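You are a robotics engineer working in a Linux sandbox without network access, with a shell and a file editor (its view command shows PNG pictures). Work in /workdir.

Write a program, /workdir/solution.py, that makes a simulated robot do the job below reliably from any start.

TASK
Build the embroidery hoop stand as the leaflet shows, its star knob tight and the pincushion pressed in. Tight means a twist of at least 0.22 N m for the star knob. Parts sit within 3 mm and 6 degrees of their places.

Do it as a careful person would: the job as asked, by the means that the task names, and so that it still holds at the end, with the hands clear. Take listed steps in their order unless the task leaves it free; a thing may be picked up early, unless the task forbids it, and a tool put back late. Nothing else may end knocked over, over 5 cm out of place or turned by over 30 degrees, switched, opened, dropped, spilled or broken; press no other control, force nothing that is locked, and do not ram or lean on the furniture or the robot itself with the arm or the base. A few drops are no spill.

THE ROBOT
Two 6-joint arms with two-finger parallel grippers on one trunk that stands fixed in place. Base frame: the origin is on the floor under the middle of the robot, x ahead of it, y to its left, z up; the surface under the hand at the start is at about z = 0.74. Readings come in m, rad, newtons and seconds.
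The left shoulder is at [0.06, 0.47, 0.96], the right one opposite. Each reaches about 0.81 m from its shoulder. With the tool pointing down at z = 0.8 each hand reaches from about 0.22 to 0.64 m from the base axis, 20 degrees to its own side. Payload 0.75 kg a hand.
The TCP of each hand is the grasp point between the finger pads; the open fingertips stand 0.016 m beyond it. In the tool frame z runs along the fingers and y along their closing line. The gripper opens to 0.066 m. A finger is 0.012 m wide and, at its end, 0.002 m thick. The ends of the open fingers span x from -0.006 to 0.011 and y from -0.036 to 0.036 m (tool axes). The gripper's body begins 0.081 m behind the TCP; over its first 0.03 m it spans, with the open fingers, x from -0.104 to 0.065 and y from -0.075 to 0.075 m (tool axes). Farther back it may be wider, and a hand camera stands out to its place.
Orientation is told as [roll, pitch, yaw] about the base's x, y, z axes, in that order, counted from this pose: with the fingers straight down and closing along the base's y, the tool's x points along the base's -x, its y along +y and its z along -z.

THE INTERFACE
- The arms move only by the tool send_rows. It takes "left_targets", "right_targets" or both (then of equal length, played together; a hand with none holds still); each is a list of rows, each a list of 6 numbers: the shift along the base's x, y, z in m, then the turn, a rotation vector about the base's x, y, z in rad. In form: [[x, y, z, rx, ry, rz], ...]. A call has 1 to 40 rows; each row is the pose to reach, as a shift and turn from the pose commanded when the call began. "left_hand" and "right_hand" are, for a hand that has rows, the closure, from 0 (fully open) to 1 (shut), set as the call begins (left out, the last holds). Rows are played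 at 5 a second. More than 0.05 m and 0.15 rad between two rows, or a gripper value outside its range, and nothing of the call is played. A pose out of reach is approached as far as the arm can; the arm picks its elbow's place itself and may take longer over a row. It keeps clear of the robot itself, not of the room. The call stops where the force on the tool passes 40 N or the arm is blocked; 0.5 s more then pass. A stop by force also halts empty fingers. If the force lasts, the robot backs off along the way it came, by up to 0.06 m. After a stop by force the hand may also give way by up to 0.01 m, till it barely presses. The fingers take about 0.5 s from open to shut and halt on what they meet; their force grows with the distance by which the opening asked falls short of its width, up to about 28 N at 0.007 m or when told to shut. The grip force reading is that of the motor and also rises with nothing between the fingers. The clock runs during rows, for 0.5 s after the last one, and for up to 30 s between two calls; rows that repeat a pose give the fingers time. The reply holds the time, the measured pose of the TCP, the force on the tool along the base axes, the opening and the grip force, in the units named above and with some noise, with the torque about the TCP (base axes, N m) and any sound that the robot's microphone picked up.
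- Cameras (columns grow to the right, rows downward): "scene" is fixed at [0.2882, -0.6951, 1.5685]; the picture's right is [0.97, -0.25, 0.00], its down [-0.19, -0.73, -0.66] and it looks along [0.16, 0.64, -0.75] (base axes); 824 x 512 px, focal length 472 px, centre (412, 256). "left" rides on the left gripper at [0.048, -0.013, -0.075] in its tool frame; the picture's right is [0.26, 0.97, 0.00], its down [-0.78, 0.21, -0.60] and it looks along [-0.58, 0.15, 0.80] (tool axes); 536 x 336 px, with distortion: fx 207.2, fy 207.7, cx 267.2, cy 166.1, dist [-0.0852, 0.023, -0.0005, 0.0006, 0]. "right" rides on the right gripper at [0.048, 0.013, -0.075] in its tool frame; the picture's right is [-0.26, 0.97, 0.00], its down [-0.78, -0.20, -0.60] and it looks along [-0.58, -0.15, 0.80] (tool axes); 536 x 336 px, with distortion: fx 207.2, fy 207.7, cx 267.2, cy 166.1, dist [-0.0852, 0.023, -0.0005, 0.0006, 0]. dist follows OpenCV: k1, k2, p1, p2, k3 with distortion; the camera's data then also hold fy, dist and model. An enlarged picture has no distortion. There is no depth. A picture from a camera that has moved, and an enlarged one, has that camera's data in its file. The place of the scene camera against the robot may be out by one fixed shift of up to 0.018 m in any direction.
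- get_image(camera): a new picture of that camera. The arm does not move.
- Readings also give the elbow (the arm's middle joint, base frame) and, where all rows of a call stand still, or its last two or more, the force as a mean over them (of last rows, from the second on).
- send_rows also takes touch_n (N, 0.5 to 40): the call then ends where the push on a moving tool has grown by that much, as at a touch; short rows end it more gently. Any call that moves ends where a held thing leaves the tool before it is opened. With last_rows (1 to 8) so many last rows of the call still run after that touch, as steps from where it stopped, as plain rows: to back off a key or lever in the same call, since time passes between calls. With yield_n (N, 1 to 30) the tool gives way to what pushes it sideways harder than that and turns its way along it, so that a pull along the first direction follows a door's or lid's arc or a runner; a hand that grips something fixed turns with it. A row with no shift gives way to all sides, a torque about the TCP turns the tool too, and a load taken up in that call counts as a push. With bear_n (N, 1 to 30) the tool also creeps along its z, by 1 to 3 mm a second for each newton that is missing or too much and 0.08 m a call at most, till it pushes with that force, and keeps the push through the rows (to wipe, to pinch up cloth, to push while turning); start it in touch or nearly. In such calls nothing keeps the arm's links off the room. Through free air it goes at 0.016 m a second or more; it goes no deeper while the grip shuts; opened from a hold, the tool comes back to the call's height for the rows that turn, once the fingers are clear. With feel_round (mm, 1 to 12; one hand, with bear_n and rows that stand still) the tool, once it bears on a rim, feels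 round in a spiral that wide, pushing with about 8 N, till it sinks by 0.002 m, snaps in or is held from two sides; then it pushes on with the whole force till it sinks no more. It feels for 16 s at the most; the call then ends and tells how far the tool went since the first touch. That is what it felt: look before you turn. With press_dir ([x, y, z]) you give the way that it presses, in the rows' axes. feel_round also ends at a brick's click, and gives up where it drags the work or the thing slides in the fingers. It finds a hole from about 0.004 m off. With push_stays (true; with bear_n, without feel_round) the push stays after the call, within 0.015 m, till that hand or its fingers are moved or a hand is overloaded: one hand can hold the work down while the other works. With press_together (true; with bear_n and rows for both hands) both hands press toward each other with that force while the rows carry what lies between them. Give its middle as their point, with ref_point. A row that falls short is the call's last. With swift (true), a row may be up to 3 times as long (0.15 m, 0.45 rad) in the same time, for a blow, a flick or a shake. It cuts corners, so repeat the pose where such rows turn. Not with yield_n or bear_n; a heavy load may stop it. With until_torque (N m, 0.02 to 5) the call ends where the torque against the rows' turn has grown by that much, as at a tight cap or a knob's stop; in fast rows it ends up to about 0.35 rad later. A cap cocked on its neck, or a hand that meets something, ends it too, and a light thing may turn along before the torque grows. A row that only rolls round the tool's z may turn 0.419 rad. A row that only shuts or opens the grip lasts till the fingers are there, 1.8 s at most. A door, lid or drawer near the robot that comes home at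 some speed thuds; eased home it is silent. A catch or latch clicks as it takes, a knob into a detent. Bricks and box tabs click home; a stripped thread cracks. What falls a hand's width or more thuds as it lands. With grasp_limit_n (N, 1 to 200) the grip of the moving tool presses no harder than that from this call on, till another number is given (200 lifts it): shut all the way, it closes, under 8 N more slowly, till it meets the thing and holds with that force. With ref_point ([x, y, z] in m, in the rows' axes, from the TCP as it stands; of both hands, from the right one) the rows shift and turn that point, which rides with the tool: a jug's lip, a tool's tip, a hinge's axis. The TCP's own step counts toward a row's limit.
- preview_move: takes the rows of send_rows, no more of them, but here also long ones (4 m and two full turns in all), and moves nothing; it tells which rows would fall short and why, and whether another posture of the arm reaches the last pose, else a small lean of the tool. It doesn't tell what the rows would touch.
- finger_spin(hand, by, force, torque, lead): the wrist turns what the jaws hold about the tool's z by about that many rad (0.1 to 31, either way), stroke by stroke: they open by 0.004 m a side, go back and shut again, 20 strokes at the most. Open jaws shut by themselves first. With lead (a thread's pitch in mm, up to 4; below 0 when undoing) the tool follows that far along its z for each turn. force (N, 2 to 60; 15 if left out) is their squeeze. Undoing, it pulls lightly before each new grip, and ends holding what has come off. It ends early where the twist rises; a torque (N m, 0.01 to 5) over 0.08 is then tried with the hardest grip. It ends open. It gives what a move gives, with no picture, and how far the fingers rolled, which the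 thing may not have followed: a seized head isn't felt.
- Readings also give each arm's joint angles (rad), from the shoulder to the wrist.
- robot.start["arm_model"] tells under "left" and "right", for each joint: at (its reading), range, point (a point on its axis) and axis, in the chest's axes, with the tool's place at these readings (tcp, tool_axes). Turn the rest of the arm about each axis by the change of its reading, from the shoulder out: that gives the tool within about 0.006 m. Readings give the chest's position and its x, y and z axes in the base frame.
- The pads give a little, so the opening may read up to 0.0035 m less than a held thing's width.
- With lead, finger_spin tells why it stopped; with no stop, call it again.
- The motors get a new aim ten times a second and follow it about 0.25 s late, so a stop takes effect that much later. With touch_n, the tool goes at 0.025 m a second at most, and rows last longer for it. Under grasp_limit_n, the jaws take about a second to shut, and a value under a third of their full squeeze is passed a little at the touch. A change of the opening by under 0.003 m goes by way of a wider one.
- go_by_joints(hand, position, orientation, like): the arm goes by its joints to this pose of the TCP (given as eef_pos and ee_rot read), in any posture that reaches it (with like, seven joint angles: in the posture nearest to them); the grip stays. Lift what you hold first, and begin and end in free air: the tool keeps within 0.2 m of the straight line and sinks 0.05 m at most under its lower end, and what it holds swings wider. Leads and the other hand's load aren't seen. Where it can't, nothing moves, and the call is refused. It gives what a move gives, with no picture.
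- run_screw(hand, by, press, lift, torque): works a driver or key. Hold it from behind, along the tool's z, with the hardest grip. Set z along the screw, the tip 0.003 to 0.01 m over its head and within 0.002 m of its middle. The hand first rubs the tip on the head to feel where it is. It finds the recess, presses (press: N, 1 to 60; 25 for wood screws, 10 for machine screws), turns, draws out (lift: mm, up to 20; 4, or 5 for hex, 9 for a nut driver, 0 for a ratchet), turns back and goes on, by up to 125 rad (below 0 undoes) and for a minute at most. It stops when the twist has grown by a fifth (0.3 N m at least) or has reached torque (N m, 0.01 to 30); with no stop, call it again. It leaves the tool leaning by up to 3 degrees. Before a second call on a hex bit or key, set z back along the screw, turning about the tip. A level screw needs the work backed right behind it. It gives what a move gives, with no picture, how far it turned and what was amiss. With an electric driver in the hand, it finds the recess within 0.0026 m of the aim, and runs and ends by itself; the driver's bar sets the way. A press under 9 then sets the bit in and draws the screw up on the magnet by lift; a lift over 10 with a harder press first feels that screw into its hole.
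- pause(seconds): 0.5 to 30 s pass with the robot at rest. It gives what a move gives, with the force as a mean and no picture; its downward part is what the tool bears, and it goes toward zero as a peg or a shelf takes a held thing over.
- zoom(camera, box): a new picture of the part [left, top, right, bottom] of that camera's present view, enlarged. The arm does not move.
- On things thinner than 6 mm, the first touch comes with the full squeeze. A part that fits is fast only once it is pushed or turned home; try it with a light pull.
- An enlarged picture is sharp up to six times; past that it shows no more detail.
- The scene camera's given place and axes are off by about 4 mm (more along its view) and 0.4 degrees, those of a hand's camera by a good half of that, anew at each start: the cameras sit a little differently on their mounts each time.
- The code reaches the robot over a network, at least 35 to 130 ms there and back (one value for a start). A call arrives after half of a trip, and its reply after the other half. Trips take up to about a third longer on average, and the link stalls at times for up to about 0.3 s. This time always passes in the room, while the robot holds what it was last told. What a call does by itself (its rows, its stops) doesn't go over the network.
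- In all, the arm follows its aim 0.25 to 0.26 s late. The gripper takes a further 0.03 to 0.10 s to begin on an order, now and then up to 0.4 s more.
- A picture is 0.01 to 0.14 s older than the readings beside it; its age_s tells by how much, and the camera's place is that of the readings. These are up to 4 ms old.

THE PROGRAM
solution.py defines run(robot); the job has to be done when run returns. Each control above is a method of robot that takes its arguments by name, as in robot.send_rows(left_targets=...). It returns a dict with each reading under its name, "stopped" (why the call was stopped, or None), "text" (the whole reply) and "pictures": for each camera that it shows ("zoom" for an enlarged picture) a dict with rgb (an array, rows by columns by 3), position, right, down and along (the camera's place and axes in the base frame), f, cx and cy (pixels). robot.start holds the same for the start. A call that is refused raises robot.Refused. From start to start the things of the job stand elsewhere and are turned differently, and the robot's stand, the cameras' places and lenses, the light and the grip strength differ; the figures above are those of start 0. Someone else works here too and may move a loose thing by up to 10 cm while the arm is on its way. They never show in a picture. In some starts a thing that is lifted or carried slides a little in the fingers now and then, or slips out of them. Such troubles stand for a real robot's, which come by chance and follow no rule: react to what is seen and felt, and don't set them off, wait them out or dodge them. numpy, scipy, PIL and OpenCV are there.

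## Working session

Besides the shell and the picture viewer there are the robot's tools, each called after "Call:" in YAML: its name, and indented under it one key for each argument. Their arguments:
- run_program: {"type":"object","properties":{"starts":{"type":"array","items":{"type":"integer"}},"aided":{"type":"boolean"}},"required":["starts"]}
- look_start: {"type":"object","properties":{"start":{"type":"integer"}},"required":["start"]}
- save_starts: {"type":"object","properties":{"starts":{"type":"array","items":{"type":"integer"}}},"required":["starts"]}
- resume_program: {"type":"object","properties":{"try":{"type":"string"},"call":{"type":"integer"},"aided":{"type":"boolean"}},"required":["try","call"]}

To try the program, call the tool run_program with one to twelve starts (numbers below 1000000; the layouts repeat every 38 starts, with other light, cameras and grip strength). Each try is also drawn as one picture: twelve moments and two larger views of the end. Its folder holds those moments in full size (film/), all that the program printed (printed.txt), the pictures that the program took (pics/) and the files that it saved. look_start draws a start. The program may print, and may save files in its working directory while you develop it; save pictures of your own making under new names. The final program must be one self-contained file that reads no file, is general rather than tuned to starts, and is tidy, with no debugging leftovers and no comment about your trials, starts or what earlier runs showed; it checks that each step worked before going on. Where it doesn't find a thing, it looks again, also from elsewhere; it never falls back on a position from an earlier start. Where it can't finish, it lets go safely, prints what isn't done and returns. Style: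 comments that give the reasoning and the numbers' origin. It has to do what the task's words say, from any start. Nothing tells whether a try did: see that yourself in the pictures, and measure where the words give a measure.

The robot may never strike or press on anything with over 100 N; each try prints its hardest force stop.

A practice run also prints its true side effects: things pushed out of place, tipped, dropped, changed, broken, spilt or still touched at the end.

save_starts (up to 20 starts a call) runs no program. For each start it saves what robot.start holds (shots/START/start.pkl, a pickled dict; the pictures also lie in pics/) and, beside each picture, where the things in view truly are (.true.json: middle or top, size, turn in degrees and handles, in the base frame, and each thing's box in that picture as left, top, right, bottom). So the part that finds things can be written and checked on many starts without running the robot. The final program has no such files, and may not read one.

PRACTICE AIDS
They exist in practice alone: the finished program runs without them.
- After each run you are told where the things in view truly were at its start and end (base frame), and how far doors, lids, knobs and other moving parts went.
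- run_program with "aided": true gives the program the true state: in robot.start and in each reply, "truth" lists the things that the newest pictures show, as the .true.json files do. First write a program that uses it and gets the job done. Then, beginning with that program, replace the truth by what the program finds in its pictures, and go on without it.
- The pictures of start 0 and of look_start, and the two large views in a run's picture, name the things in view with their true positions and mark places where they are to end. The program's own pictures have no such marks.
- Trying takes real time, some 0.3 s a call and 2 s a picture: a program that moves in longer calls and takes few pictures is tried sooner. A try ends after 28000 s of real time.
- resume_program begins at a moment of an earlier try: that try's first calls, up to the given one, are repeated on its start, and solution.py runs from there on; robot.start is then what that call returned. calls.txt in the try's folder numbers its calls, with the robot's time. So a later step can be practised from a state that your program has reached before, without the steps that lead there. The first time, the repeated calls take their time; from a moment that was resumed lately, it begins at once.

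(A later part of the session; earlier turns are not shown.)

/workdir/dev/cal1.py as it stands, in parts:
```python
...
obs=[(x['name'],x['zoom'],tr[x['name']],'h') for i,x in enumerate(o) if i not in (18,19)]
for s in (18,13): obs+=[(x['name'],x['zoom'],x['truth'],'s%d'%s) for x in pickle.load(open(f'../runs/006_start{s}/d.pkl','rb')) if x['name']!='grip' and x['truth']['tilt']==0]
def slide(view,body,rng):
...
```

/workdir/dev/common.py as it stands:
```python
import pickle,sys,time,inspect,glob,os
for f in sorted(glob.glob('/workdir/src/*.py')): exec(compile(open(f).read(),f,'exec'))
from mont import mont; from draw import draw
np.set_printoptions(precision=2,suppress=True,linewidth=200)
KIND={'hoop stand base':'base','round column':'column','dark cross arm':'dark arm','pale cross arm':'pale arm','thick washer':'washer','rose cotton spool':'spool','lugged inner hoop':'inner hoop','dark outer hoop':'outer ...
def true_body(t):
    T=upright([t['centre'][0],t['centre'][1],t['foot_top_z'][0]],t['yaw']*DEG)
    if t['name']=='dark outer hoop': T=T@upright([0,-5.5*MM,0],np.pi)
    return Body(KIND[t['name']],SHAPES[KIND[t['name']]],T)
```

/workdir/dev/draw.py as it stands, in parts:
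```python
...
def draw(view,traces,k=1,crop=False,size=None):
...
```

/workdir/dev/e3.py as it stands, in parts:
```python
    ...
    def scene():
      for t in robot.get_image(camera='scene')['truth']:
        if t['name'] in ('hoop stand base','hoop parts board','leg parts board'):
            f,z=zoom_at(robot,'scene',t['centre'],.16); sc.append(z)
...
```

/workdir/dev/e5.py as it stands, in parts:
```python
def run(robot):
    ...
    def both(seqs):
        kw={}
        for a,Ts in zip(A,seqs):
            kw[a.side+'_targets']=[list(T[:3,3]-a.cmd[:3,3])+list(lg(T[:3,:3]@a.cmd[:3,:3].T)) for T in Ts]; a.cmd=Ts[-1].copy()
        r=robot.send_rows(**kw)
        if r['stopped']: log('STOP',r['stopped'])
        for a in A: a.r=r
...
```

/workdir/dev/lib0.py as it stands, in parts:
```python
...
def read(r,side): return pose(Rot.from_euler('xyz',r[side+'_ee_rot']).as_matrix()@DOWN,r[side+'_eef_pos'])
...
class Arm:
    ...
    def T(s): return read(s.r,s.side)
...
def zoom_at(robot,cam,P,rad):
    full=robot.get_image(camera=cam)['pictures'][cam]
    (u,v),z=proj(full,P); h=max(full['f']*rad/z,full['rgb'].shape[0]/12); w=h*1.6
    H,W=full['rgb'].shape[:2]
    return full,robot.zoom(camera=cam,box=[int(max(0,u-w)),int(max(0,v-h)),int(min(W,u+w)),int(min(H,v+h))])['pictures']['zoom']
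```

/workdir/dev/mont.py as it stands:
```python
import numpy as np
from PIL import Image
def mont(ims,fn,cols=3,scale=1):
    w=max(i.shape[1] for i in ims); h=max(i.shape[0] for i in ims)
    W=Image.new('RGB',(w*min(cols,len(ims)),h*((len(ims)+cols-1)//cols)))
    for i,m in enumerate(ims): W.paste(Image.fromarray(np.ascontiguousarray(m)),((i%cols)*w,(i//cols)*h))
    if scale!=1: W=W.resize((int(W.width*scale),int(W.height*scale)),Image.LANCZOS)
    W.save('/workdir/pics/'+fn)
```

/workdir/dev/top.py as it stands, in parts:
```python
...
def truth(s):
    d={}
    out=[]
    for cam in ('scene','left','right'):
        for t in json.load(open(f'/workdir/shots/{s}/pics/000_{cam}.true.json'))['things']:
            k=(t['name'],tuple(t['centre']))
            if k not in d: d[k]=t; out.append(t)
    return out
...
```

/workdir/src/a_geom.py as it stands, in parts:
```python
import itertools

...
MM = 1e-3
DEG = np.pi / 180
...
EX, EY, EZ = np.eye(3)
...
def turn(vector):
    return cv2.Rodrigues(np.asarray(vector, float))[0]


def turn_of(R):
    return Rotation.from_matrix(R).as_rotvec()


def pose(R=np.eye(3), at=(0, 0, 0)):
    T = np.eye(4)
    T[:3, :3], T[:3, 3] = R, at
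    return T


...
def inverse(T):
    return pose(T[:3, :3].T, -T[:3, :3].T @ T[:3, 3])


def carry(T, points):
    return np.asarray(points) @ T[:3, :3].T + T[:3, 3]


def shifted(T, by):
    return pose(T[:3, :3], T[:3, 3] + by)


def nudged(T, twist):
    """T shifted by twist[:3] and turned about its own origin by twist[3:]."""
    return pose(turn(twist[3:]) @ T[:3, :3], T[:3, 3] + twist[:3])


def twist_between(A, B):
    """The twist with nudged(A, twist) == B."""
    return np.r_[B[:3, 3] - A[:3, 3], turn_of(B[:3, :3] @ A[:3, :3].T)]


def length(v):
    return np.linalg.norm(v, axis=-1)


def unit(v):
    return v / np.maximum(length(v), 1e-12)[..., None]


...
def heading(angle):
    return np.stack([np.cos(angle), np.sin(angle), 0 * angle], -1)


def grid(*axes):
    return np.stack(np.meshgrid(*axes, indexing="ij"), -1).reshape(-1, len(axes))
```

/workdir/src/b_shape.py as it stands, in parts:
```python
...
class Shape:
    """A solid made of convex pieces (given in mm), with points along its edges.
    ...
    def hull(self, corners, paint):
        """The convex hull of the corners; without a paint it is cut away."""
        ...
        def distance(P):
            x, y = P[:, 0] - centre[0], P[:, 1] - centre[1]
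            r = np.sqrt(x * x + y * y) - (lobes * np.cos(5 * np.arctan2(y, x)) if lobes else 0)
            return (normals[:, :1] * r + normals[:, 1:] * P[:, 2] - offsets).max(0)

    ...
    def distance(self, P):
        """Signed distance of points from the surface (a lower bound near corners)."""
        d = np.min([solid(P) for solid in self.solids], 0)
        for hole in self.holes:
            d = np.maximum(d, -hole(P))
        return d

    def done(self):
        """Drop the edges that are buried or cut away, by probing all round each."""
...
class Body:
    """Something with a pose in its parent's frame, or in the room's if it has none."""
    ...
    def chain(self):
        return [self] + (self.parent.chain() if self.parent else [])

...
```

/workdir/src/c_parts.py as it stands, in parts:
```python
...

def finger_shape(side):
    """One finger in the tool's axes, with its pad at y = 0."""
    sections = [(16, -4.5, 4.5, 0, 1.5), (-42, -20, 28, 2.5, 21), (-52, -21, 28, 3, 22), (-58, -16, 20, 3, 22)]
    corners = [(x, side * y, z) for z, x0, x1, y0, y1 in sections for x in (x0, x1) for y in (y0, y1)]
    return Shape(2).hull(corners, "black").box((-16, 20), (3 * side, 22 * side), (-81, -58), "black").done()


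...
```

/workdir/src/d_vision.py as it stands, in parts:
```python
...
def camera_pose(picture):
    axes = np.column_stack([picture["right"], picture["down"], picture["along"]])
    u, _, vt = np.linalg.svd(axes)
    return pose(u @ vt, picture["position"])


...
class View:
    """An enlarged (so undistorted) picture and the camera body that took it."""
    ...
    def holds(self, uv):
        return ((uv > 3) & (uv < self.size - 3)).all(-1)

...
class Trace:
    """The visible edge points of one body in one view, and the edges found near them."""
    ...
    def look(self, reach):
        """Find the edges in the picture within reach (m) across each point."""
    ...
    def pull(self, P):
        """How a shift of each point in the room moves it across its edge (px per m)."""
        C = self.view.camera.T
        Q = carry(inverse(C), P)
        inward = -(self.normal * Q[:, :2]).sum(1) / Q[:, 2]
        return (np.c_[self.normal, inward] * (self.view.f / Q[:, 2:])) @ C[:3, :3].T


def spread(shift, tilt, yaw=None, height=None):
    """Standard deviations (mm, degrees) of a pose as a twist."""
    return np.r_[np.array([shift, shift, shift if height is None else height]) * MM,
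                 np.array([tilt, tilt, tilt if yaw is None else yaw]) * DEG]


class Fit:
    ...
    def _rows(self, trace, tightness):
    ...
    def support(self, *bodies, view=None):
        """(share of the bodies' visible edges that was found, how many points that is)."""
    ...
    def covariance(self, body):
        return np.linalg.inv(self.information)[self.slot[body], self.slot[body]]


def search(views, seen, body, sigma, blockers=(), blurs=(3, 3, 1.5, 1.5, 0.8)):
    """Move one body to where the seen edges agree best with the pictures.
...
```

View /workdir/pics/a.png

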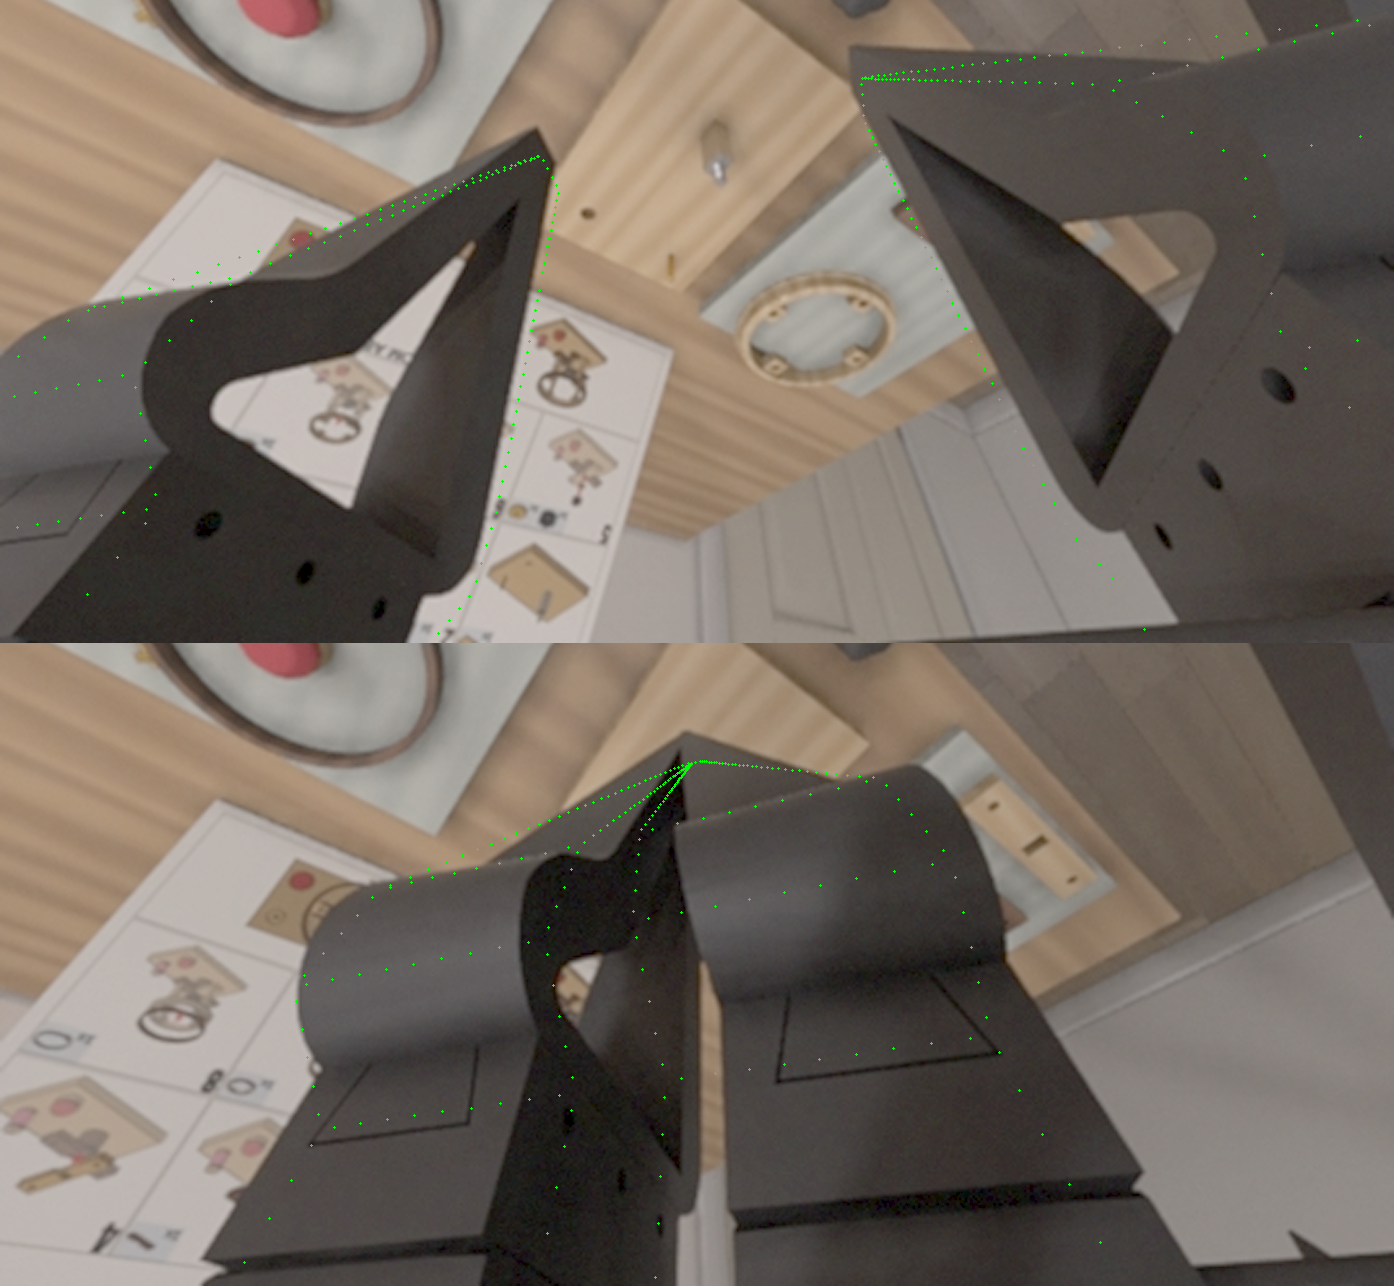

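```bash
cd /workdir/dev && cat > cal5.py <<'EOF'
from common import *
from scipy.optimize import least_squares
def undist(p):
    K=np.array([[p['f'],0,p['cx']-.5],[0,p['fy'],p['cy']-.5],[0,0,1]]); f=207.; K2=np.array([[f,0,267.5],[0,f,167.5],[0,0,1]])
    return dict(p,rgb=cv2.undistort(p['rgb'],K,np.array(p['dist'],float),None,K2),f=f,cx=268,cy=168)
import lib0
S=[]
for s in range(20):
    st=pickle.load(open(f'../shots/{s}/start.pkl','rb'))
    for side in('left','right'):
        p=undist(st['pictures'][side]); cam=Body('c',local=inverse(lib0.read(st,side))@camera_pose(p)); cam.nom=cam.local
        V=[(View(p,cam),66.)]
        if side=='right' and s in(13,18):
            G=[x for x in pickle.load(open(f'../runs/006_start{s}/d.pkl','rb')) if x.get('name')=='grip']
            V=[(View(g['own'],cam),0 if g['w']<.01 else 66.) for g in G[:8]]
        S.append((s,side,cam,V))
print('nominal',[np.mean([c.nom for s,d,c,V in S if d==side],0).round(4)[:3].tolist() for side in('left','right')],np.std([c.nom[:3,3] for s,d,c,V in S if d=='left'],0)*1e3)
par=np.array([16,-4.5,6,1.5, -14,19,0.5,13,0.])
def lines(par,k,w):
    z,x0,x1,t,a0,a1,yi,yo,y=par; P=lambda x,yy,z:np.array([x,k*(w/2+y+yy),z])*MM
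    L=[(P(x1,t,z),P(a1,yo,-15),14)]
    if w>30: L+=[(P(x0,0,z),P(a0,yi,-15),14),(P(x0,0,z),P(x1,0,z),4)]
    return np.vstack([np.c_[a+(b-a)*((np.arange(n)+.5)/n)[:,None],np.tile(unit(b-a),(n,1)),np.zeros((n,3)),np.ones(n)] for a,b,n in L])
class Wire:
    spacing=3e-3
    def __init__(s,w): s.w=w
    def edges(s,eye,p=None): return np.vstack([lines(par if p is None else p,k,s.w) for k in(1,-1)])
    def hides(s,P,e,m): return np.zeros(len(P),bool)
sg=spread(1.6,.2)
for it in range(7):
    H=np.eye(9)/3**2; g=np.zeros(9); sup=[]
    for s,side,cam,V in S:
        Hl=np.zeros((15,15)); gl=np.zeros(15); Hl[:6,:6]=np.diag(sg**-2)
        for i,(v,w) in enumerate(V):
            b=Body('f',Wire(w))
            if i==0:
                if it<3: cam.local=cam.nom; search([v],[b],cam,sg,blurs=(2,1,.5))
                f=Fit([v],[b],{cam:sg},reaches=(2,1,.6),priors={cam:cam.nom}); sup.append(f.support(b)[0])
            t=Trace(v,b,[]); t.look(1e-3); J,gap,wt=f._rows(t,.5)
            if len(gap)!=len(b.shape.edges(0)): continue
            P=t.edges[:,:3]; Jp=np.array([((b.shape.edges(0,par+e)[:,:3]-P)*t.pull(P)).sum(1) for e in np.eye(9)]).T
            J=np.c_[J,Jp]; Hl+=J.T@(J*wt[:,None]); gl+=J.T@(gap*wt)
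        gl[:6]+=twist_between(cam.local,cam.nom)/sg**2
        K=Hl[6:,:6]@np.linalg.inv(Hl[:6,:6]); H+=Hl[6:,6:]-K@Hl[:6,6:]; g+=gl[6:]-K@gl[:6]
    par=par+np.linalg.solve(H,g); print(par,np.mean(sup),np.min(sup))
print(np.sqrt(np.diag(np.linalg.inv(H))))
for side in('left','right'):
    E=np.array([twist_between(c.nom,c.local)/spread(1,1) for s,d,c,V in S if d==side]); print(E.mean(0),E.std(0))
print(np.sqrt(np.diag(f.covariance(cam)))/spread(1,1))
EOF
python cal5.py
```

```text
nominal [[[0.256, -0.7758, -0.5767, 0.0479], [0.9667, 0.2057, 0.1525, -0.0123], [0.0003, -0.5966, 0.8026, -0.0758]], [[-0.2558, -0.7759, -0.5767, 0.0475], [0.9667, -0.2051, -0.1528, 0.0127], [0.0002, -0.5966, 0.8025, -0.0749]]] [0.6178 0.5778 0.2566]
[11.1292 -1.1521  9.1324  1.366  -8.7182 19.9197  1.4025 10.7869 -1.434 ] 0.4256262910844427 0.2872312003288574
[10.2697  0.2413  9.4449  4.47   -8.7065 19.9228  2.4169 10.5053 -1.3826] 0.5600763080459641 0.39663808931172073
[10.1062  0.2588  8.4476  8.7539 -8.965  18.8425  2.5824  8.7537 -1.3016] 0.6070096070266547 0.5392820913323297
[10.1507  0.3667  7.9896  9.9471 -8.946  17.5573  2.6212  8.096  -1.3527] 0.6783566851149404 0.6173473099612168
[10.5706  1.0625  8.6413  7.1319 -8.1906 16.3632  2.5578 10.8421 -1.6901] 0.7968044859135726 0.6756219501783021
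[10.7123  1.185   9.3327  5.1244 -8.1665 15.7324  2.5947 12.6598 -1.7341] 0.8574295152756642 0.5797241914401466
[10.7899  1.1585  9.6973  3.8831 -8.2268 15.384   2.6039 13.6899 -1.7095] 0.863913372648965 0.5416885005134561
[0.7058 0.4322 0.344  0.4832 0.5992 0.2813 0.1545 0.365  0.238 ]
[-0.4357  0.1341  0.2604  0.0001 -0.0147  0.0096] [2.0325 1.4296 1.9722 0.0675 0.042  0.1035]
[ 0.4525 -0.938  -0.203   0.0207 -0.004   0.0237] [1.6291 0.9996 2.315  0.0383 0.0347 0.0808]
[0.2579 0.3382 0.3743 0.1778 0.1889 0.1372]
```

```bash
cd /workdir/dev && sed -i 's/^par=np.array(.*/par=np.array([16,-1.6,7.4,2, -11.5,13.5,1,14,0.])/; s/H=np.eye(9)\/3\*\*2; g/H=np.diag(np.array([.01,3,3,.01,3,3,3,3,3])**-2); g/; s/range(7)/range(5)/; s/if it<3:/if it<2:/' cal5.py && cat >> cal5.py <<'EOF'
ims=[]
for s,side,cam,V in S:
    if len(V)>1:
        for v,w in V[:2]:
            t=Trace(v,Body('f',Wire(w)),[]); t.look(1e-3); ims.append(draw(v,[t],2)[170:470,200:1000])
mont(ims,'a.png',2)
EOF
python cal5.py
```

```text
nominal [[[0.256, -0.7758, -0.5767, 0.0479], [0.9667, 0.2057, 0.1525, -0.0123], [0.0003, -0.5966, 0.8026, -0.0758]], [[-0.2558, -0.7759, -0.5767, 0.0475], [0.9667, -0.2051, -0.1528, 0.0127], [0.0002, -0.5966, 0.8025, -0.0749]]] [0.6178 0.5778 0.2566]
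[ 15.9991  -1.2908   8.2564   1.9998 -11.4181  15.1056   2.4019  13.5497  -0.029 ] 0.7875441886795707 0.7357788392033429
[ 15.9981  -1.2651   8.2675   1.9995 -11.6144  15.1537   2.6289  13.4895  -0.0455] 0.8686343169892179 0.8287249772939216
[ 15.9971  -1.2667   8.266    1.9992 -11.6224  15.1578   2.6463  13.4769  -0.0496] 0.8688958310980027 0.8298861452861114
[ 15.9962  -1.2678   8.2659   1.999  -11.6241  15.1576   2.649   13.4767  -0.05  ] 0.8686357831703677 0.8297493180928555
[ 15.9952  -1.2669   8.2664   1.9987 -11.6218  15.1576   2.6482  13.4777  -0.0505] 0.8688206935137129 0.8293009854345292
[0.01   0.3006 0.2763 0.01   0.404  0.2801 0.1546 0.3789 0.0901]
[-0.4408 -0.4381  0.9582  0.0643  0.0041 -0.0604] [2.1181 1.4784 2.0998 0.0748 0.0427 0.1008]
[ 0.4239 -0.3851  0.2921 -0.0398  0.0107  0.0906] [1.6867 1.0443 2.4253 0.042  0.0345 0.0803]
[0.2608 0.3492 0.3902 0.1748 0.186  0.1384]
```

View /workdir/pics/a.png

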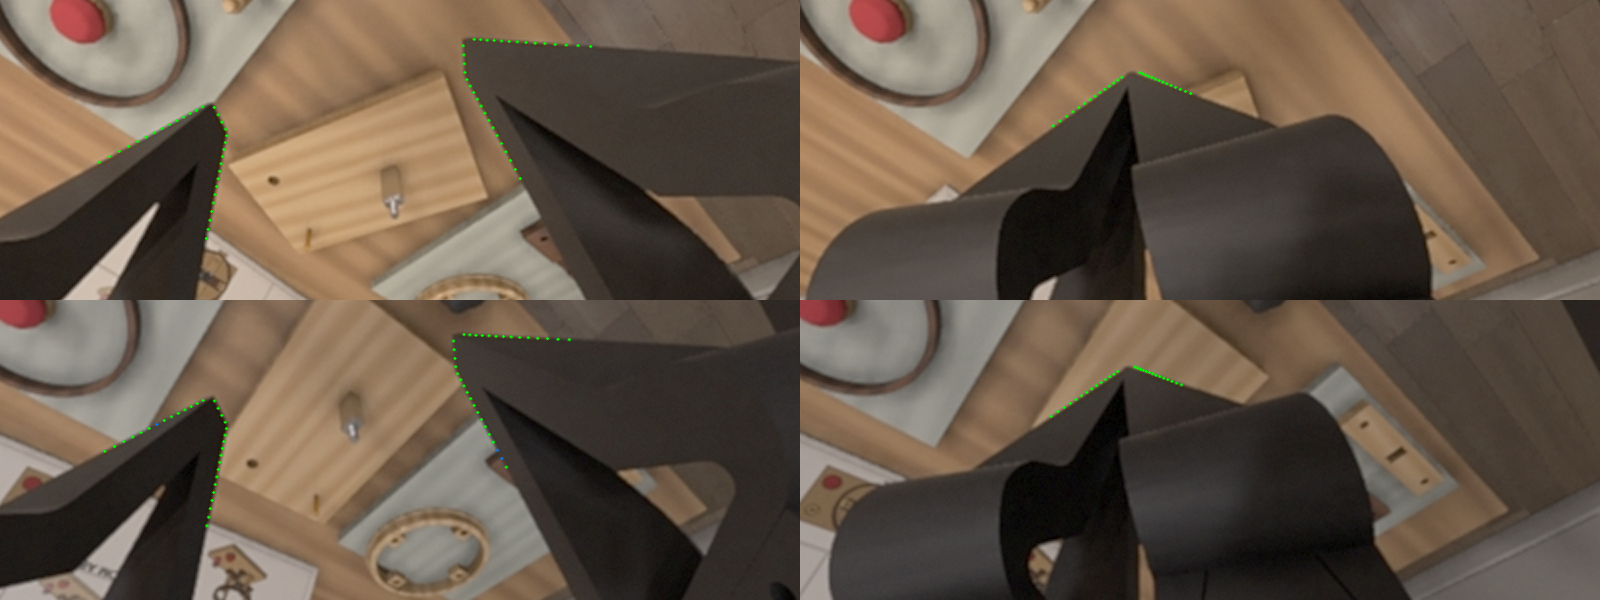

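```bash
cd /workdir/dev && cat > t.py <<'EOF'
from common import *
import json
from top import truth
for s in (0,7,13):
    st=pickle.load(open(f'../shots/{s}/start.pkl','rb'))
    if s==0: print(st.keys()); print(json.dumps(st['arm_model']['right'])[:1100]); print({k:v for k,v in st['pictures']['left'].items() if k!='rgb'})
S=[pickle.load(open(f'../shots/{s}/start.pkl','rb')) for s in range(20)]
print(np.ptp([st['chest position'] for st in S],0), [round(st['pictures']['left']['f']) for st in S])
print(np.min([st['left_eef_pos'] for st in S],0),np.max([st['left_eef_pos'] for st in S],0),np.min([st['right_eef_pos'] for st in S],0),np.max([st['right_eef_pos'] for st in S],0))
print([t['foot_top_z'][0] for s in range(20) for t in truth(s) if t['name']=='hoop stand base'])
print(np.array([st['pictures']['scene']['position'] for st in S]).T)
mont([cv2.resize(st['pictures']['scene']['rgb'],(330,205),interpolation=cv2.INTER_AREA) for st in S],'a.png',5)
EOF
python t.py
```

```text
dict_keys(['stopped', 'text', 'time_s', 'left_eef_pos', 'left_ee_rot', 'left_wrist_force', 'left_torque', 'left_gripper_width', 'left_gripper_force', 'left_joint angles', 'left_elbow', 'right_eef_pos', 'right_ee_rot', 'right_wrist_force', 'right_torque', 'right_gripper_width', 'right_gripper_force', 'right_joint angles', 'right_elbow', 'chest position', 'chest axes', 'pictures', 'arm_model'])
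{"at": [1.07303, 0.41801, 0.0, 0.9231, 0.00052, 1.82352, 1.06517], "range": [[-3.05433, 3.05433], [-1.81514, 1.22173], [0.0, 0.0], [0.03491, 3.10669], [-3.05433, 3.05433], [-1.8326, 2.19911], [-3.05433, 3.05433]], "point": [[0.06, -0.47, -0.0481], [0.06, -0.47, 0.0], [0.06, -0.47, 0.0], [0.1441, -0.3152, 0.25], [0.2371, -0.1441, 0.2956], [0.2836, -0.0585, 0.3183], [0.2824, -0.0606, 0.2136]], "axis": [[0.0, 0.0, 1.0], [-0.8787, 0.4775, 0.0], [0.0, 0.0, 0.0], [-0.8787, 0.4775, 0.0], [0.4649, 0.8556, 0.2278], [-0.8787, 0.4774, 0.0005], [-0.0114, -0.0199, -0.9997]], "slides": [false, false, false, false, false, false, false], "tcp": [0.2814, -0.0625, 0.1186], "tool_axes": [[-0.9999, -0.0071, 0.0108], [-0.0073, 0.9998, -0.0198], [-0.0106, -0.0199, -0.9997]]}
{'position': array([0.31, 0.2 , 1.09]), 'right': array([-0.25,  0.97,  0.02]), 'down': array([0.79, 0.2 , 0.59]), 'along': array([ 0.56,  0.16, -0.81]), 'f': 207.2, 'cx': 267.2, 'cy': 166.1, 'fy': 207.7, 'dist': array([-0.09,  0.02, -0.  ,  0.  ,  0.  ]), 'model': 'radial', 'age_s': 0.014}
[0. 0. 0.] [207, 207, 207, 207, 207, 207, 207, 207, 207, 207, 207, 207, 207, 207, 207, 207, 207, 207, 207, 207]
[0.32 0.1  0.96] [0.42 0.27 1.08] [ 0.27 -0.24  0.98] [ 0.37 -0.03  1.08]
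[0.74, 0.74, 0.74, 0.74, 0.74, 0.74, 0.74, 0.74, 0.74, 0.74, 0.74, 0.74, 0.74, 0.74, 0.74, 0.74, 0.74, 0.74, 0.74, 0.74]
[[ 0.29  0.2   0.27 -0.28  0.44  0.19 -0.13  0.07 -0.05  0.15  0.01  0.14 -0.39  0.39 -0.53 -0.06  0.13 -0.25  0.28  0.16]
 [-0.7  -0.89 -0.82  0.88  0.5  -0.66 -0.97 -1.03  1.09 -0.77 -1.34  1.22  0.86  0.56 -1.47 -0.87 -0.71  0.73 -0.77 -1.05]
 [ 1.57  1.52  1.41  2.25  1.63  1.56  2.15  1.54  1.53  1.41  1.76  1.55  2.15  1.63  2.1   1.67  1.49  2.31  1.44  1.58]]
```

View /workdir/pics/a.png

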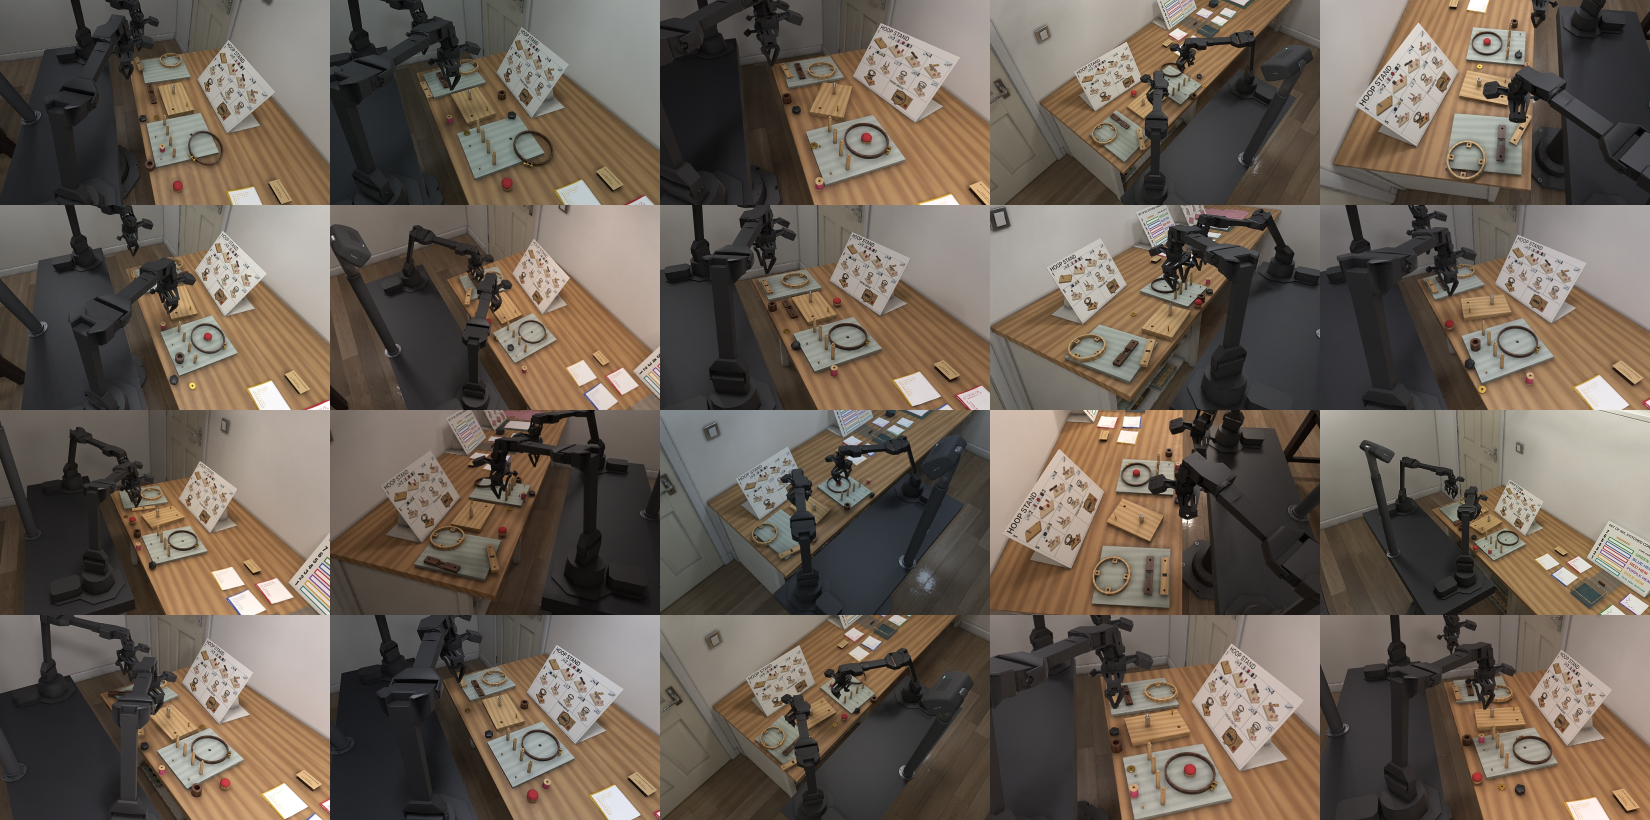

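```bash
cd /workdir && python - <<'EOF'
s=open('src/c_parts.py').read()
s=s[:s.index('def finger_shape')]+'''def finger_shape(side, sections):
    """A piece of a finger, in the tool's axes, from sections (z, x from, x to, y from, y to)."""
    corners = [(x, side * y, z) for z, x0, x1, y0, y1 in sections for x in (x0, x1) for y in (y0, y1)]
    return Shape(2).hull(corners, "black")


FINGER = [(16, -1.27, 8.27, 0, 2), (-15, -11.6, 15.15, 2.65, 13.5), (-30, -17, 19, 3, 18),
          (-42, -21, 28, 3, 22), (-52, -22, 28, 3, 23), (-58, -17, 20, 3, 23), (-81, -17, 20, 3, 23)]
FINGER_PIECES = {side: [finger_shape(side, FINGER[a:b]).done() for a, b in ((0, 2), (1, 3), (2, 6), (5, 7))]
                 for side in (1, -1)}
PALM = (Shape(6).box((-18, 38), (-75, 75), (-112, -78), "black")  # the fingers' rail
        .box((40, 66), (-26, 26), (-96, -69), "black")  # the camera
        .box((-104, -18), (-25, 25), (-135, -81), "black")  # a spare bracket
        .box((-32, 32), (-30, 30), (-200, -112), "black").done())


'''
open('src/c_parts.py','w').write(s)
EOF
cat > src/e_hand.py <<'EOF'
# ---------------------------------------------------------------- one arm

class Trouble(Exception):
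    """A step did not go as meant; the text says how."""


OPEN = 0.066
DOWN = np.diag([-1.0, 1, -1])  # the tool's axes at a reading of no turn
UPPER_ARM, FOREARM, WRIST = 0.30585, 0.3, 0.1997  # from arm_model
REACH = 0.594  # shoulder to wrist, leaving the elbow 0.4 rad of bend
# Joints here are: waist, lean of the upper arm, bend of the elbow, and the wrist's
# roll, pitch and roll. The limits are arm_model's, less room for corrections; the
# pitch keeps clear of zero, where the two rolls would fall in line.
LOWEST = np.array([-2.0, -1.0, 0.39, -2.6, 0.25, -2.95])
HIGHEST = np.array([2.0, 1.38, 2.6, 2.6, 2.12, 2.95])
# A joint hangs this far beyond its aim under the arm's weight, and trails it by
# the band when moving, from friction (rad, from slow ramps each way).
SAG = np.array([0, 22, 13, 0, 1, 0]) * 1e-3
BAND = np.array([6.3, 14.5, 13, 3, 3, 5]) * 1e-3


def tool_pose(at, bearing, tilt=0.0):
    """The fingers down, then swung by tilt towards the bearing, with the camera on the near side."""
    return pose(turn(EZ * bearing) @ turn(-EY * tilt) @ DOWN, at)


class Hand(Body):
    """An arm with its gripper and camera. Its pose is the best guess of where the tool truly is."""

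    def __init__(self, robot, side):
        super().__init__(side, PALM, margin=3 * MM)
        self.robot = robot
        start = robot.start
        self.shoulder = np.add(start["chest position"], start["arm_model"][side]["point"][1])
        self.fingers = [(k, Body("finger", shape, parent=self, margin=(0.7 + i) * MM))
                        for k, shapes in FINGER_PIECES.items() for i, shape in enumerate(shapes)]
        self.tips = [body for k, body in self.fingers if body.shape is FINGER_PIECES[k][0]]
        self.held = None
        self.errors, self.doubt = np.zeros(22), np.eye(22)  # see effects()
        self.drift = np.zeros(6)  # what the last look showed beyond those errors
        self.trim, self.band, self.way = np.zeros(6), BAND.copy(), np.zeros(6)
        self.command = None
        self.note(start)
        self.told_mount = inverse(self.read) @ camera_pose(start["pictures"][side])
        self.camera = Body(side, local=self.told_mount, parent=self)

    @property
    def pieces(self):
        return [self] + [body for _, body in self.fingers]

    # Kinematics.

    def joints(self, T):
        """The joint angles for one tool pose or a stack of them, elbow up."""
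        wrist = T[..., :3, 3] - WRIST * T[..., :3, 2] - self.shoulder
        waist = np.arctan2(wrist[..., 1], wrist[..., 0])
        bend = np.arccos(np.clip((length(wrist) ** 2 - UPPER_ARM ** 2 - FOREARM ** 2)
                                 / (2 * UPPER_ARM * FOREARM), -1, 1))
        lean = np.arctan2(length(wrist[..., :2]), wrist[..., 2]) \
            - np.arctan2(FOREARM * np.sin(bend), UPPER_ARM + FOREARM * np.cos(bend))
        forearm = Rotation.from_euler("ZY", np.stack([waist, lean + bend], -1)).as_matrix()
        M = forearm.swapaxes(-1, -2) @ T[..., :3, :3]
        return np.stack([waist, lean, bend, np.arctan2(M[..., 1, 2], M[..., 0, 2]),
                         np.arccos(np.clip(M[..., 2, 2], -1, 1)), np.arctan2(M[..., 2, 1], -M[..., 2, 0])], -1)

    def links(self, q):
        """The places of shoulder, elbow and wrist."""
        elbow = self.shoulder + UPPER_ARM * (np.sin(q[1]) * heading(q[0]) + np.cos(q[1]) * EZ)
        return self.shoulder, elbow, elbow + FOREARM * (np.sin(q[1] + q[2]) * heading(q[0]) + np.cos(q[1] + q[2]) * EZ)

    def tool(self, q):
        R = turn(EZ * q[0]) @ turn(EY * (q[1] + q[2])) @ turn(EZ * q[3]) @ turn(EY * q[4]) @ turn(EZ * q[5])
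        return pose(R, self.links(q)[2] + WRIST * R[:, 2])

    def jacobian(self, q):
        T = self.tool(q)
        return np.array([twist_between(T, self.tool(q + 1e-5 * step)) for step in np.eye(6)]).T * 1e5

    def strain(self, T):
        """A cost that grows towards the joints' limits and is infinite beyond them."""
        q = self.joints(T)
        room = np.minimum(q - LOWEST, HIGHEST - q)
        cost = np.maximum(1 - room / [0.3, 0.1, 0.45, 0.6, 0.3, 0.2], 0) ** 2 @ [1, 1, 2, 1, 1, 2]
        return np.where(room.min(-1) > 0, cost, np.inf)

    def raised(self, T, by):
        """Tool poses lifted by so much, and drawn in as far as the reach demands."""
        T = T.copy()
        T[..., 2, 3] += by
        wrist = T[..., :3, 3] - WRIST * T[..., :3, 2] - self.shoulder
        excess = length(wrist[..., :2]) - np.sqrt(REACH ** 2 - wrist[..., 2] ** 2)
        T[..., :2, 3] -= unit(wrist[..., :2]) * np.maximum(excess, 0)[..., None]
        return T

    # From the readings to the true pose.

    def effects(self, read):
        """How 22 errors of a typical size each would move the true tool from this reading.

        They are the joints' zeros, the stand's place and lean, the tool's seat on
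        the wrist, and the give of the joints under the weight that each bears.
        """
        q = self.joints(read)
        J, R, lever = self.jacobian(q), read[:3, :3], read[:3, 3] - self.shoulder
        lean = np.array([np.r_[np.cross(axis, lever), axis] for axis in (EX, EY)]).T
        loads = np.r_[np.sin([q[1], q[1] + q[2], q[1] + q[2]]), np.cross(EZ, R[:, 2]) @ J[3:, 3:5]]
        return np.hstack([J * 2 * DEG, np.eye(6, 3) * 8 * MM, lean * 0.5 * DEG,
                          np.kron(np.eye(2), R) * spread(5, 1), J[:, [1, 1, 2, 3, 4]] * loads * DEG])

    def learn(self, read, seen, covariance):
        """One Kalman step on those errors; what they leave unexplained is about 0.7 mm and 0.2 degrees."""
        A = self.effects(read)
        gain = self.doubt @ A.T @ np.linalg.inv(A @ self.doubt @ A.T + covariance + np.diag(spread(0.7, 0.2) ** 2))
        self.errors = self.errors + gain @ (twist_between(read, seen) - A @ self.errors)
        self.doubt = self.doubt - gain @ A @ self.doubt

    def uncertainty(self):
        A = self.effects(self.read)
        return np.sqrt(np.diag(A @ self.doubt @ A.T) + spread(1.2, 0.35) ** 2)

    def place_at(self, read):
        self.read = read
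        self.expected = nudged(read, self.effects(read) @ self.errors)
        self.local = nudged(self.expected, self.drift)

    def believe(self):
        """Keep the pose that a fit has just given this hand."""
        self.drift = twist_between(self.expected, self.local)

    def reading_for(self, T):
        read = T = nudged(T, -self.drift)
        for _ in range(3):
            read = nudged(T, -self.effects(read) @ self.errors)
        return read

    def note(self, reply):
        self.reply = reply
        self.width = float(np.clip(reply[self.name + "_gripper_width"], 0, OPEN))
        for k, finger in self.fingers:
            finger.local = pose(at=EY * k * self.width / 2)
        axes = Rotation.from_euler("xyz", reply[self.name + "_ee_rot"]).as_matrix() @ DOWN
        self.place_at(pose(axes, reply[self.name + "_eef_pos"]))

    # Moving.

    def anchor(self):
        """Rows count from the commanded pose, which is not told: command a known one, right here."""
        self.command = self.tool(self.joints(self.read) - SAG)
        self.way[:] = self.trim[:] = 0
        try:
            self.note(self.robot.go_by_joints(
                hand=self.name, position=self.command[:3, 3].tolist(), like=self.reply[self.name + "_joint angles"],
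                orientation=Rotation.from_matrix(self.command[:3, :3] @ DOWN).as_euler("xyz").tolist()))
        except self.robot.Refused:
            pass  # the guess is a few millimetres out, which the trim takes up

    def send(self, commands, **options):
        rows, last = [], self.command
        for T in commands:
            twist = twist_between(last, T)
            n = int(max(length(twist[:3]) / 0.048, length(twist[3:]) / 0.145)) + 1
            rows += [nudged(last, twist * (i + 1) / n) for i in range(n)]
            last = T
        for i in range(0, len(rows), 40):
            batch = rows[i:i + 40]
            targets = {self.name + "_targets": [twist_between(self.command, T).tolist() for T in batch]}
            self.note(self.robot.send_rows(**targets, **options))
            self.command = batch[-1]
            if self.reply["stopped"]:
                self.command = None
                raise Trouble(f"the {self.name} arm stopped: {self.reply['stopped']}")

    def follow(self, path, free=True, **options):
        """Take the joints along the path of readings, aiming beyond it by sag and friction.

        After a move in free air, what is left over tunes those two allowances.
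        """
        if self.command is None:
            self.anchor()
        commands, last = [], self.joints(self.read)
        for q in list(path) + [path[-1]]:
            self.way = np.clip(self.way + (q - last) / 1e-3, -1, 1)
            commands.append(self.tool(q - SAG + self.trim + self.band * self.way))
            last = q
        self.send(commands, **options)
        if free:
            short = np.clip(last - self.joints(self.read), -0.02, 0.02)
            self.trim += 0.4 * short
            self.band = np.clip(self.band + 0.08 * short * self.way, 0.5 * BAND, 2 * BAND)

    def line(self, T, step=15 * MM, **options):
        """Move straight to T, by step a row at most."""
        twist = twist_between(self.read, self.reading_for(T))
        n = int(max(length(twist[:3]), 0.15 * length(twist[3:])) / step) + 1
        path = self.joints(np.array([nudged(self.read, twist * (i + 1) / n) for i in range(n)]))
        if path[-1, 2] < 0.1 or np.abs(path[:, 5]).max() > 3.04:
            raise Trouble(f"the {self.name} arm does not reach there")
        self.follow(path, **options)

    def rise(self, by, **options):
        top = self.raised(self.read, by)
        self.line(shifted(self.T, top[:3, 3] - self.read[:3, 3]), **options)

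    def set_jaws(self, width):
        if self.command is None:
            self.anchor()
        self.send([self.command] * 3, **{self.name + "_hand": float(np.clip(1 - width / OPEN, 0, 1))})


EOF
sed -i 's/^import itertools$/import functools\nimport itertools/' src/a_geom.py; python -c "
import sys; sys.path.insert(0,'dev'); import time; t=time.time()
from common import *; print(time.time()-t)"
```

```text
0.5626528263092041
```

```bash
cd /workdir && cat > src/f_cell.py <<'EOF'
# ---------------------------------------------------------------- two arms among things

@functools.lru_cache(None)
def gripper_skin(width):
    """Points all over the gripper (opening in mm), each with the clearance that it needs."""
    inside = grid(*[np.arange(a + 3 * MM, b, 14 * MM) for a, b in zip(PALM.low, PALM.high)])
    depth = -PALM.distance(inside)
    points = np.vstack([shape.points + EY * k * width / 2 * MM for k in (1, -1) for shape in FINGER_PIECES[k]]
                       + [PALM.points, inside[(depth > 0) & (depth < 14 * MM)]])
    size = np.select([points[:, 2:] > 0, points[:, 2:] > -40 * MM], [3 * MM, 7 * MM], 14 * MM)
    points = points[np.unique(np.c_[(points / size).round(), size], axis=0, return_index=True)[1]]
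    z, x0, x1, _, y = FINGER[0]
    points = np.vstack([points, grid([x0, x1], [-width / 2 - y, width / 2 + y], [z]) * MM])
    return np.c_[points, np.interp(points[:, 2] / MM, [-80, -15, 14], [8, 2, 0.5]) * MM]


# Balls of about 45 mm radius that cover the gripper, for keeping the arms apart.
GRIPPER_BALLS = np.array([(0, 25, -15), (0, -25, -15), (10, 50, -85), (10, -50, -85), (35, 0, -85),
                          (-70, 0, -110), (0, 0, -140)]) * MM


class Cell:
    """The two hands, the fixed camera and the things whose places are known."""

    def __init__(self, robot):
        self.robot = robot
        self.hands = [Hand(robot, "left"), Hand(robot, "right")]
        self.scene = Body("scene", local=camera_pose(robot.start["pictures"]["scene"]))
        self.things, self.no_go = [], []

    def other(self, hand):
        return self.hands[hand is self.hands[0]]

    @property
    def blockers(self):
        return self.things + self.hands[0].pieces + self.hands[1].pieces

    def snap(self, camera, points=None):
        """An enlarged picture that frames the points, or the camera's whole view."""
        lens = self.robot.start["pictures"][camera.name]
        size = np.array(lens["rgb"].shape[1::-1])
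        middle, half = size / 2, size / 2
        if points is not None:
            Q = carry(inverse(camera.T), points)
            xy = Q[:, :2] / np.maximum(Q[:, 2:], 5 * MM)
            r2 = np.minimum((xy ** 2).sum(1, keepdims=True), 3)
            k1, k2 = lens.get("dist", (0, 0))[:2]
            uv = np.clip(lens["f"] * xy * (1 + k1 * r2 + k2 * r2 ** 2) + [lens["cx"], lens["cy"]], 0, size)
            half = size / 2 * np.clip(1.15 * (np.ptp(uv, axis=0) / size).max(), 1 / 6, 1)
            middle = np.clip((uv.min(0) + uv.max(0)) / 2, half, size - half)
        box = [int(round(v)) for v in (*(middle - half), *(middle + half))]
        picture = self.robot.zoom(camera=camera.name, box=box)["pictures"]["zoom"]
        if camera.parent:
            camera.parent.place_at(camera_pose(picture) @ inverse(camera.parent.told_mount))
        return View(picture, camera)

    def standing(self, *but):
        """The things that no hand holds."""
        return [body for body in self.things if not set(body.chain()) & {*but, *self.hands}]

    def skin(self, hand):
        skin = gripper_skin(round(hand.width / MM))
        if hand.held is None:
            return skin
        load = carry(hand.held.local, hand.held.shape.points[::2])
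        return np.vstack([skin, np.c_[load, np.zeros(len(load))]])

    def clearance(self, tools, skin, bodies):
        """For each of a stack of tool poses, the room to spare round the skin (20 mm at most)."""
        P = (skin[:, :3] @ tools[:, :3, :3].swapaxes(1, 2) + tools[:, None, :3, 3]).reshape(-1, 3)
        x, y, z = P.T.copy()
        room, least, most = z - TABLE_Z, P.min(0), P.max(0)
        for body in bodies + self.no_go:
            points = body.points
            low, high = points.min(0) - 25 * MM, points.max(0) + 25 * MM
            if (low < most).all() and (high > least).all():
                near = np.flatnonzero((z < high[2]) & (x > low[0]) & (x < high[0]) & (y > low[1]) & (y < high[1]))
                room[near] = np.minimum(room[near], body.distance(P[near]))
        return np.minimum((room.reshape(len(tools), -1) - skin[:, 3]).min(1), 20 * MM)

    def balls(self, hand, T):
        shoulder, elbow, wrist = hand.links(hand.joints(T))
        balls = [np.linspace(shoulder, elbow, 7), np.linspace(elbow, wrist, 7), carry(T, GRIPPER_BALLS)]
        if hand.held:
            shape = hand.held.shape
            core = shape.centre + (shape.points[::12] - shape.centre) * max(1 - 35 * MM / shape.radius, 0)
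            balls.append(carry(T @ hand.held.local, core))
        return np.vstack(balls)

    def arms_apart(self, hand, T, other_T=None):
        other = self.other(hand)
        theirs = self.balls(other, other.T if other_T is None else other_T)
        return length(self.balls(hand, T)[:, None] - theirs).min() - 90 * MM

    def route(self, hand, T):
        """Readings that lead up, across above the tallest thing, and down to T."""
        skin = self.skin(hand)[:, :3]
        ceiling = max([TABLE_Z + 0.1] + [body.points[:, 2].max() for body in self.standing()]) + 25 * MM

        def climb(read):
            lack = max(ceiling - (skin @ read[2, :3]).min() - read[2, 3], 0)
            return [hand.raised(read, lift) for lift in np.linspace(0, lack, int(np.ceil(lack / 0.03)) + 1)]

        up, down = climb(hand.read), climb(hand.reading_for(T))[::-1]
        a, b = hand.joints(up[-1]), hand.joints(down[0])
        # Rows may shift 0.05 m and turn 0.15 rad; the joints' shares can add up.
        n = int(max(np.abs(b - a)[:3].max() / 0.075, length(turn_of(hand.tool(a)[:3, :3].T
                @ hand.tool(a + (b - a) / 10)[:3, :3])) * 10 / 0.125)) + 1
        return up[1:] + [climb(hand.tool(q))[-1] for q in np.linspace(a, b, n + 1)[1:-1]] + down

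    def travel(self, hand, T):
        route = self.route(hand, T)
        apart = [self.arms_apart(hand, read) for read in route]
        if min(apart) < min(20 * MM, self.arms_apart(hand, hand.read) - 5 * MM):
            self.retire(self.other(hand))
        hand.drift = np.zeros(6)
        hand.follow(hand.joints(np.array(self.route(hand, T))), free=False)

    def retire(self, hand):
        """Draw the hand back towards its own shoulder, out of the other's way."""
        q = hand.joints(hand.read)
        waist = np.clip(q[0], -0.7, 0.7)
        T = tool_pose(hand.shoulder + 0.24 * heading(waist) + 0.03 * EZ, waist - np.clip(q[5], -1, 1), 0.2)
        hand.drift = np.zeros(6)
        hand.follow(hand.joints(np.array(self.route(hand, T))), free=False)

    def unblock_scene(self, hand, points):
        """Fold the arm up where it hides the fewest of the points from the fixed camera."""
        eye, out = self.scene.T[:3, 3], np.sign(hand.shoulder[1])
        sights = unit(points - eye)

        def cost(T):
            aside = length(np.cross((self.balls(hand, T) - eye)[:, None], sights)).min(0)
            return (aside < 55 * MM).mean() + 0.01 * abs(hand.joints(T)[0])

        self.travel(hand, min((hand.tool(np.array([out * waist, lean, 1.55 - lean, 0, 1.4, 0]))
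                               for waist in (0, 0.6, 1.2, 1.8) for lean in (-0.5, -0.2, 0.05)), key=cost))


EOF
cat > dev/build.sh <<'EOF'
#!/bin/sh
# usage: build.sh [dev tail file]
cd /workdir; cat src/*.py > solution.py; [ -n "$1" ] && cat dev/devlib.py dev/$1 >> solution.py; python -m py_compile solution.py && rm -rf __pycache__; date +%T
EOF
chmod +x dev/build.sh
cat > dev/devlib.py <<'EOF'
import pickle, time, traceback
np.set_printoptions(precision=2, suppress=True, linewidth=200)
LOG=open('log.txt','a')
def log(*a): print(*a,file=LOG,flush=True)
EOF
cat > dev/e6.py <<'EOF'
SURVEY=[(0.50,0.28,1.0,0,0),(0.33,0.42,0.97,0,0),(0.33,0.22,0.97,0,0),(0.32,0.04,0.95,20,0),(0.48,0.08,0.97,40,30),(0.58,0.22,0.95,80,25),(0.55,0.42,0.95,110,0),
        (0.38,0.40,0.93,-60,10),(0.45,0.20,0.95,-90,0),(0.55,0.30,0.95,-130,-25)]
def run(robot):
    c=Cell(robot); out=dict(start=robot.start,pics=[]); zoom=robot.zoom
    class R:
        def __getattr__(s,k): return getattr(robot,k)
        def zoom(s,**k):
            r=zoom(**k); out['pics'].append(dict(cam=k['camera'],pic=r['pictures']['zoom'],truth=r.get('truth'),tag=tag)); return r
    c.robot=R()
    area=grid(np.linspace(.25,.72,8),np.linspace(-.55,.55,14),[.76])
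    for h in c.hands: c.unblock_scene(h,area); log(h.name,h.joints(h.read),h.reply['time_s'])
    out['truth0']=robot.get_image(camera='scene')['truth']
    tag='tile'
    for y in (-.42,-.14,.14,.42):
        for x in (.36,.6): c.snap(c.scene,grid([x-.13,x+.13],[y-.15,y+.15],[.74,.78]))
    for h in c.hands:
        k=np.sign(h.shoulder[1]); tag='survey'
        for x,y,z,b,t in SURVEY:
            T=tool_pose([x,k*y,z],-k*b*DEG,t*DEG); c.travel(h,T); log(h.name,h.reply['time_s'],h.strain(T),twist_between(T,h.read)/spread(1,1)); r=h.read; c.snap(h.camera); log('     ',twist_between(r,h.read)/spread(1,1))
        c.unblock_scene(h,area)
    out['truth1']=robot.get_image(camera='scene')['truth']
    if c.scene.T[1,3]>0:
        h=c.hands[1]; tag='grip'; p=np.array([.40,-.2,.98]); d=unit(c.scene.T[:3,3]-p)
        for ax in (0,1):
            z=unit(-EZ+d*d[2]); R_=np.column_stack([np.cross(d,z),d,z]) if ax==0 else np.column_stack([-d,np.cross(z,-d),z])
            T=pose(R_,p+.1*z); log(h.strain(T),h.joints(T))
            if h.strain(T)<99: c.travel(h,T); c.snap(c.scene,carry(h.T,c.skin(h)[:,:3])); out['pics'][-1]['T']=h.read
    pickle.dump(out,open('d.pkl','wb'))
EOF
dev/build.sh e6.py
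```

```text
16:39:41
```

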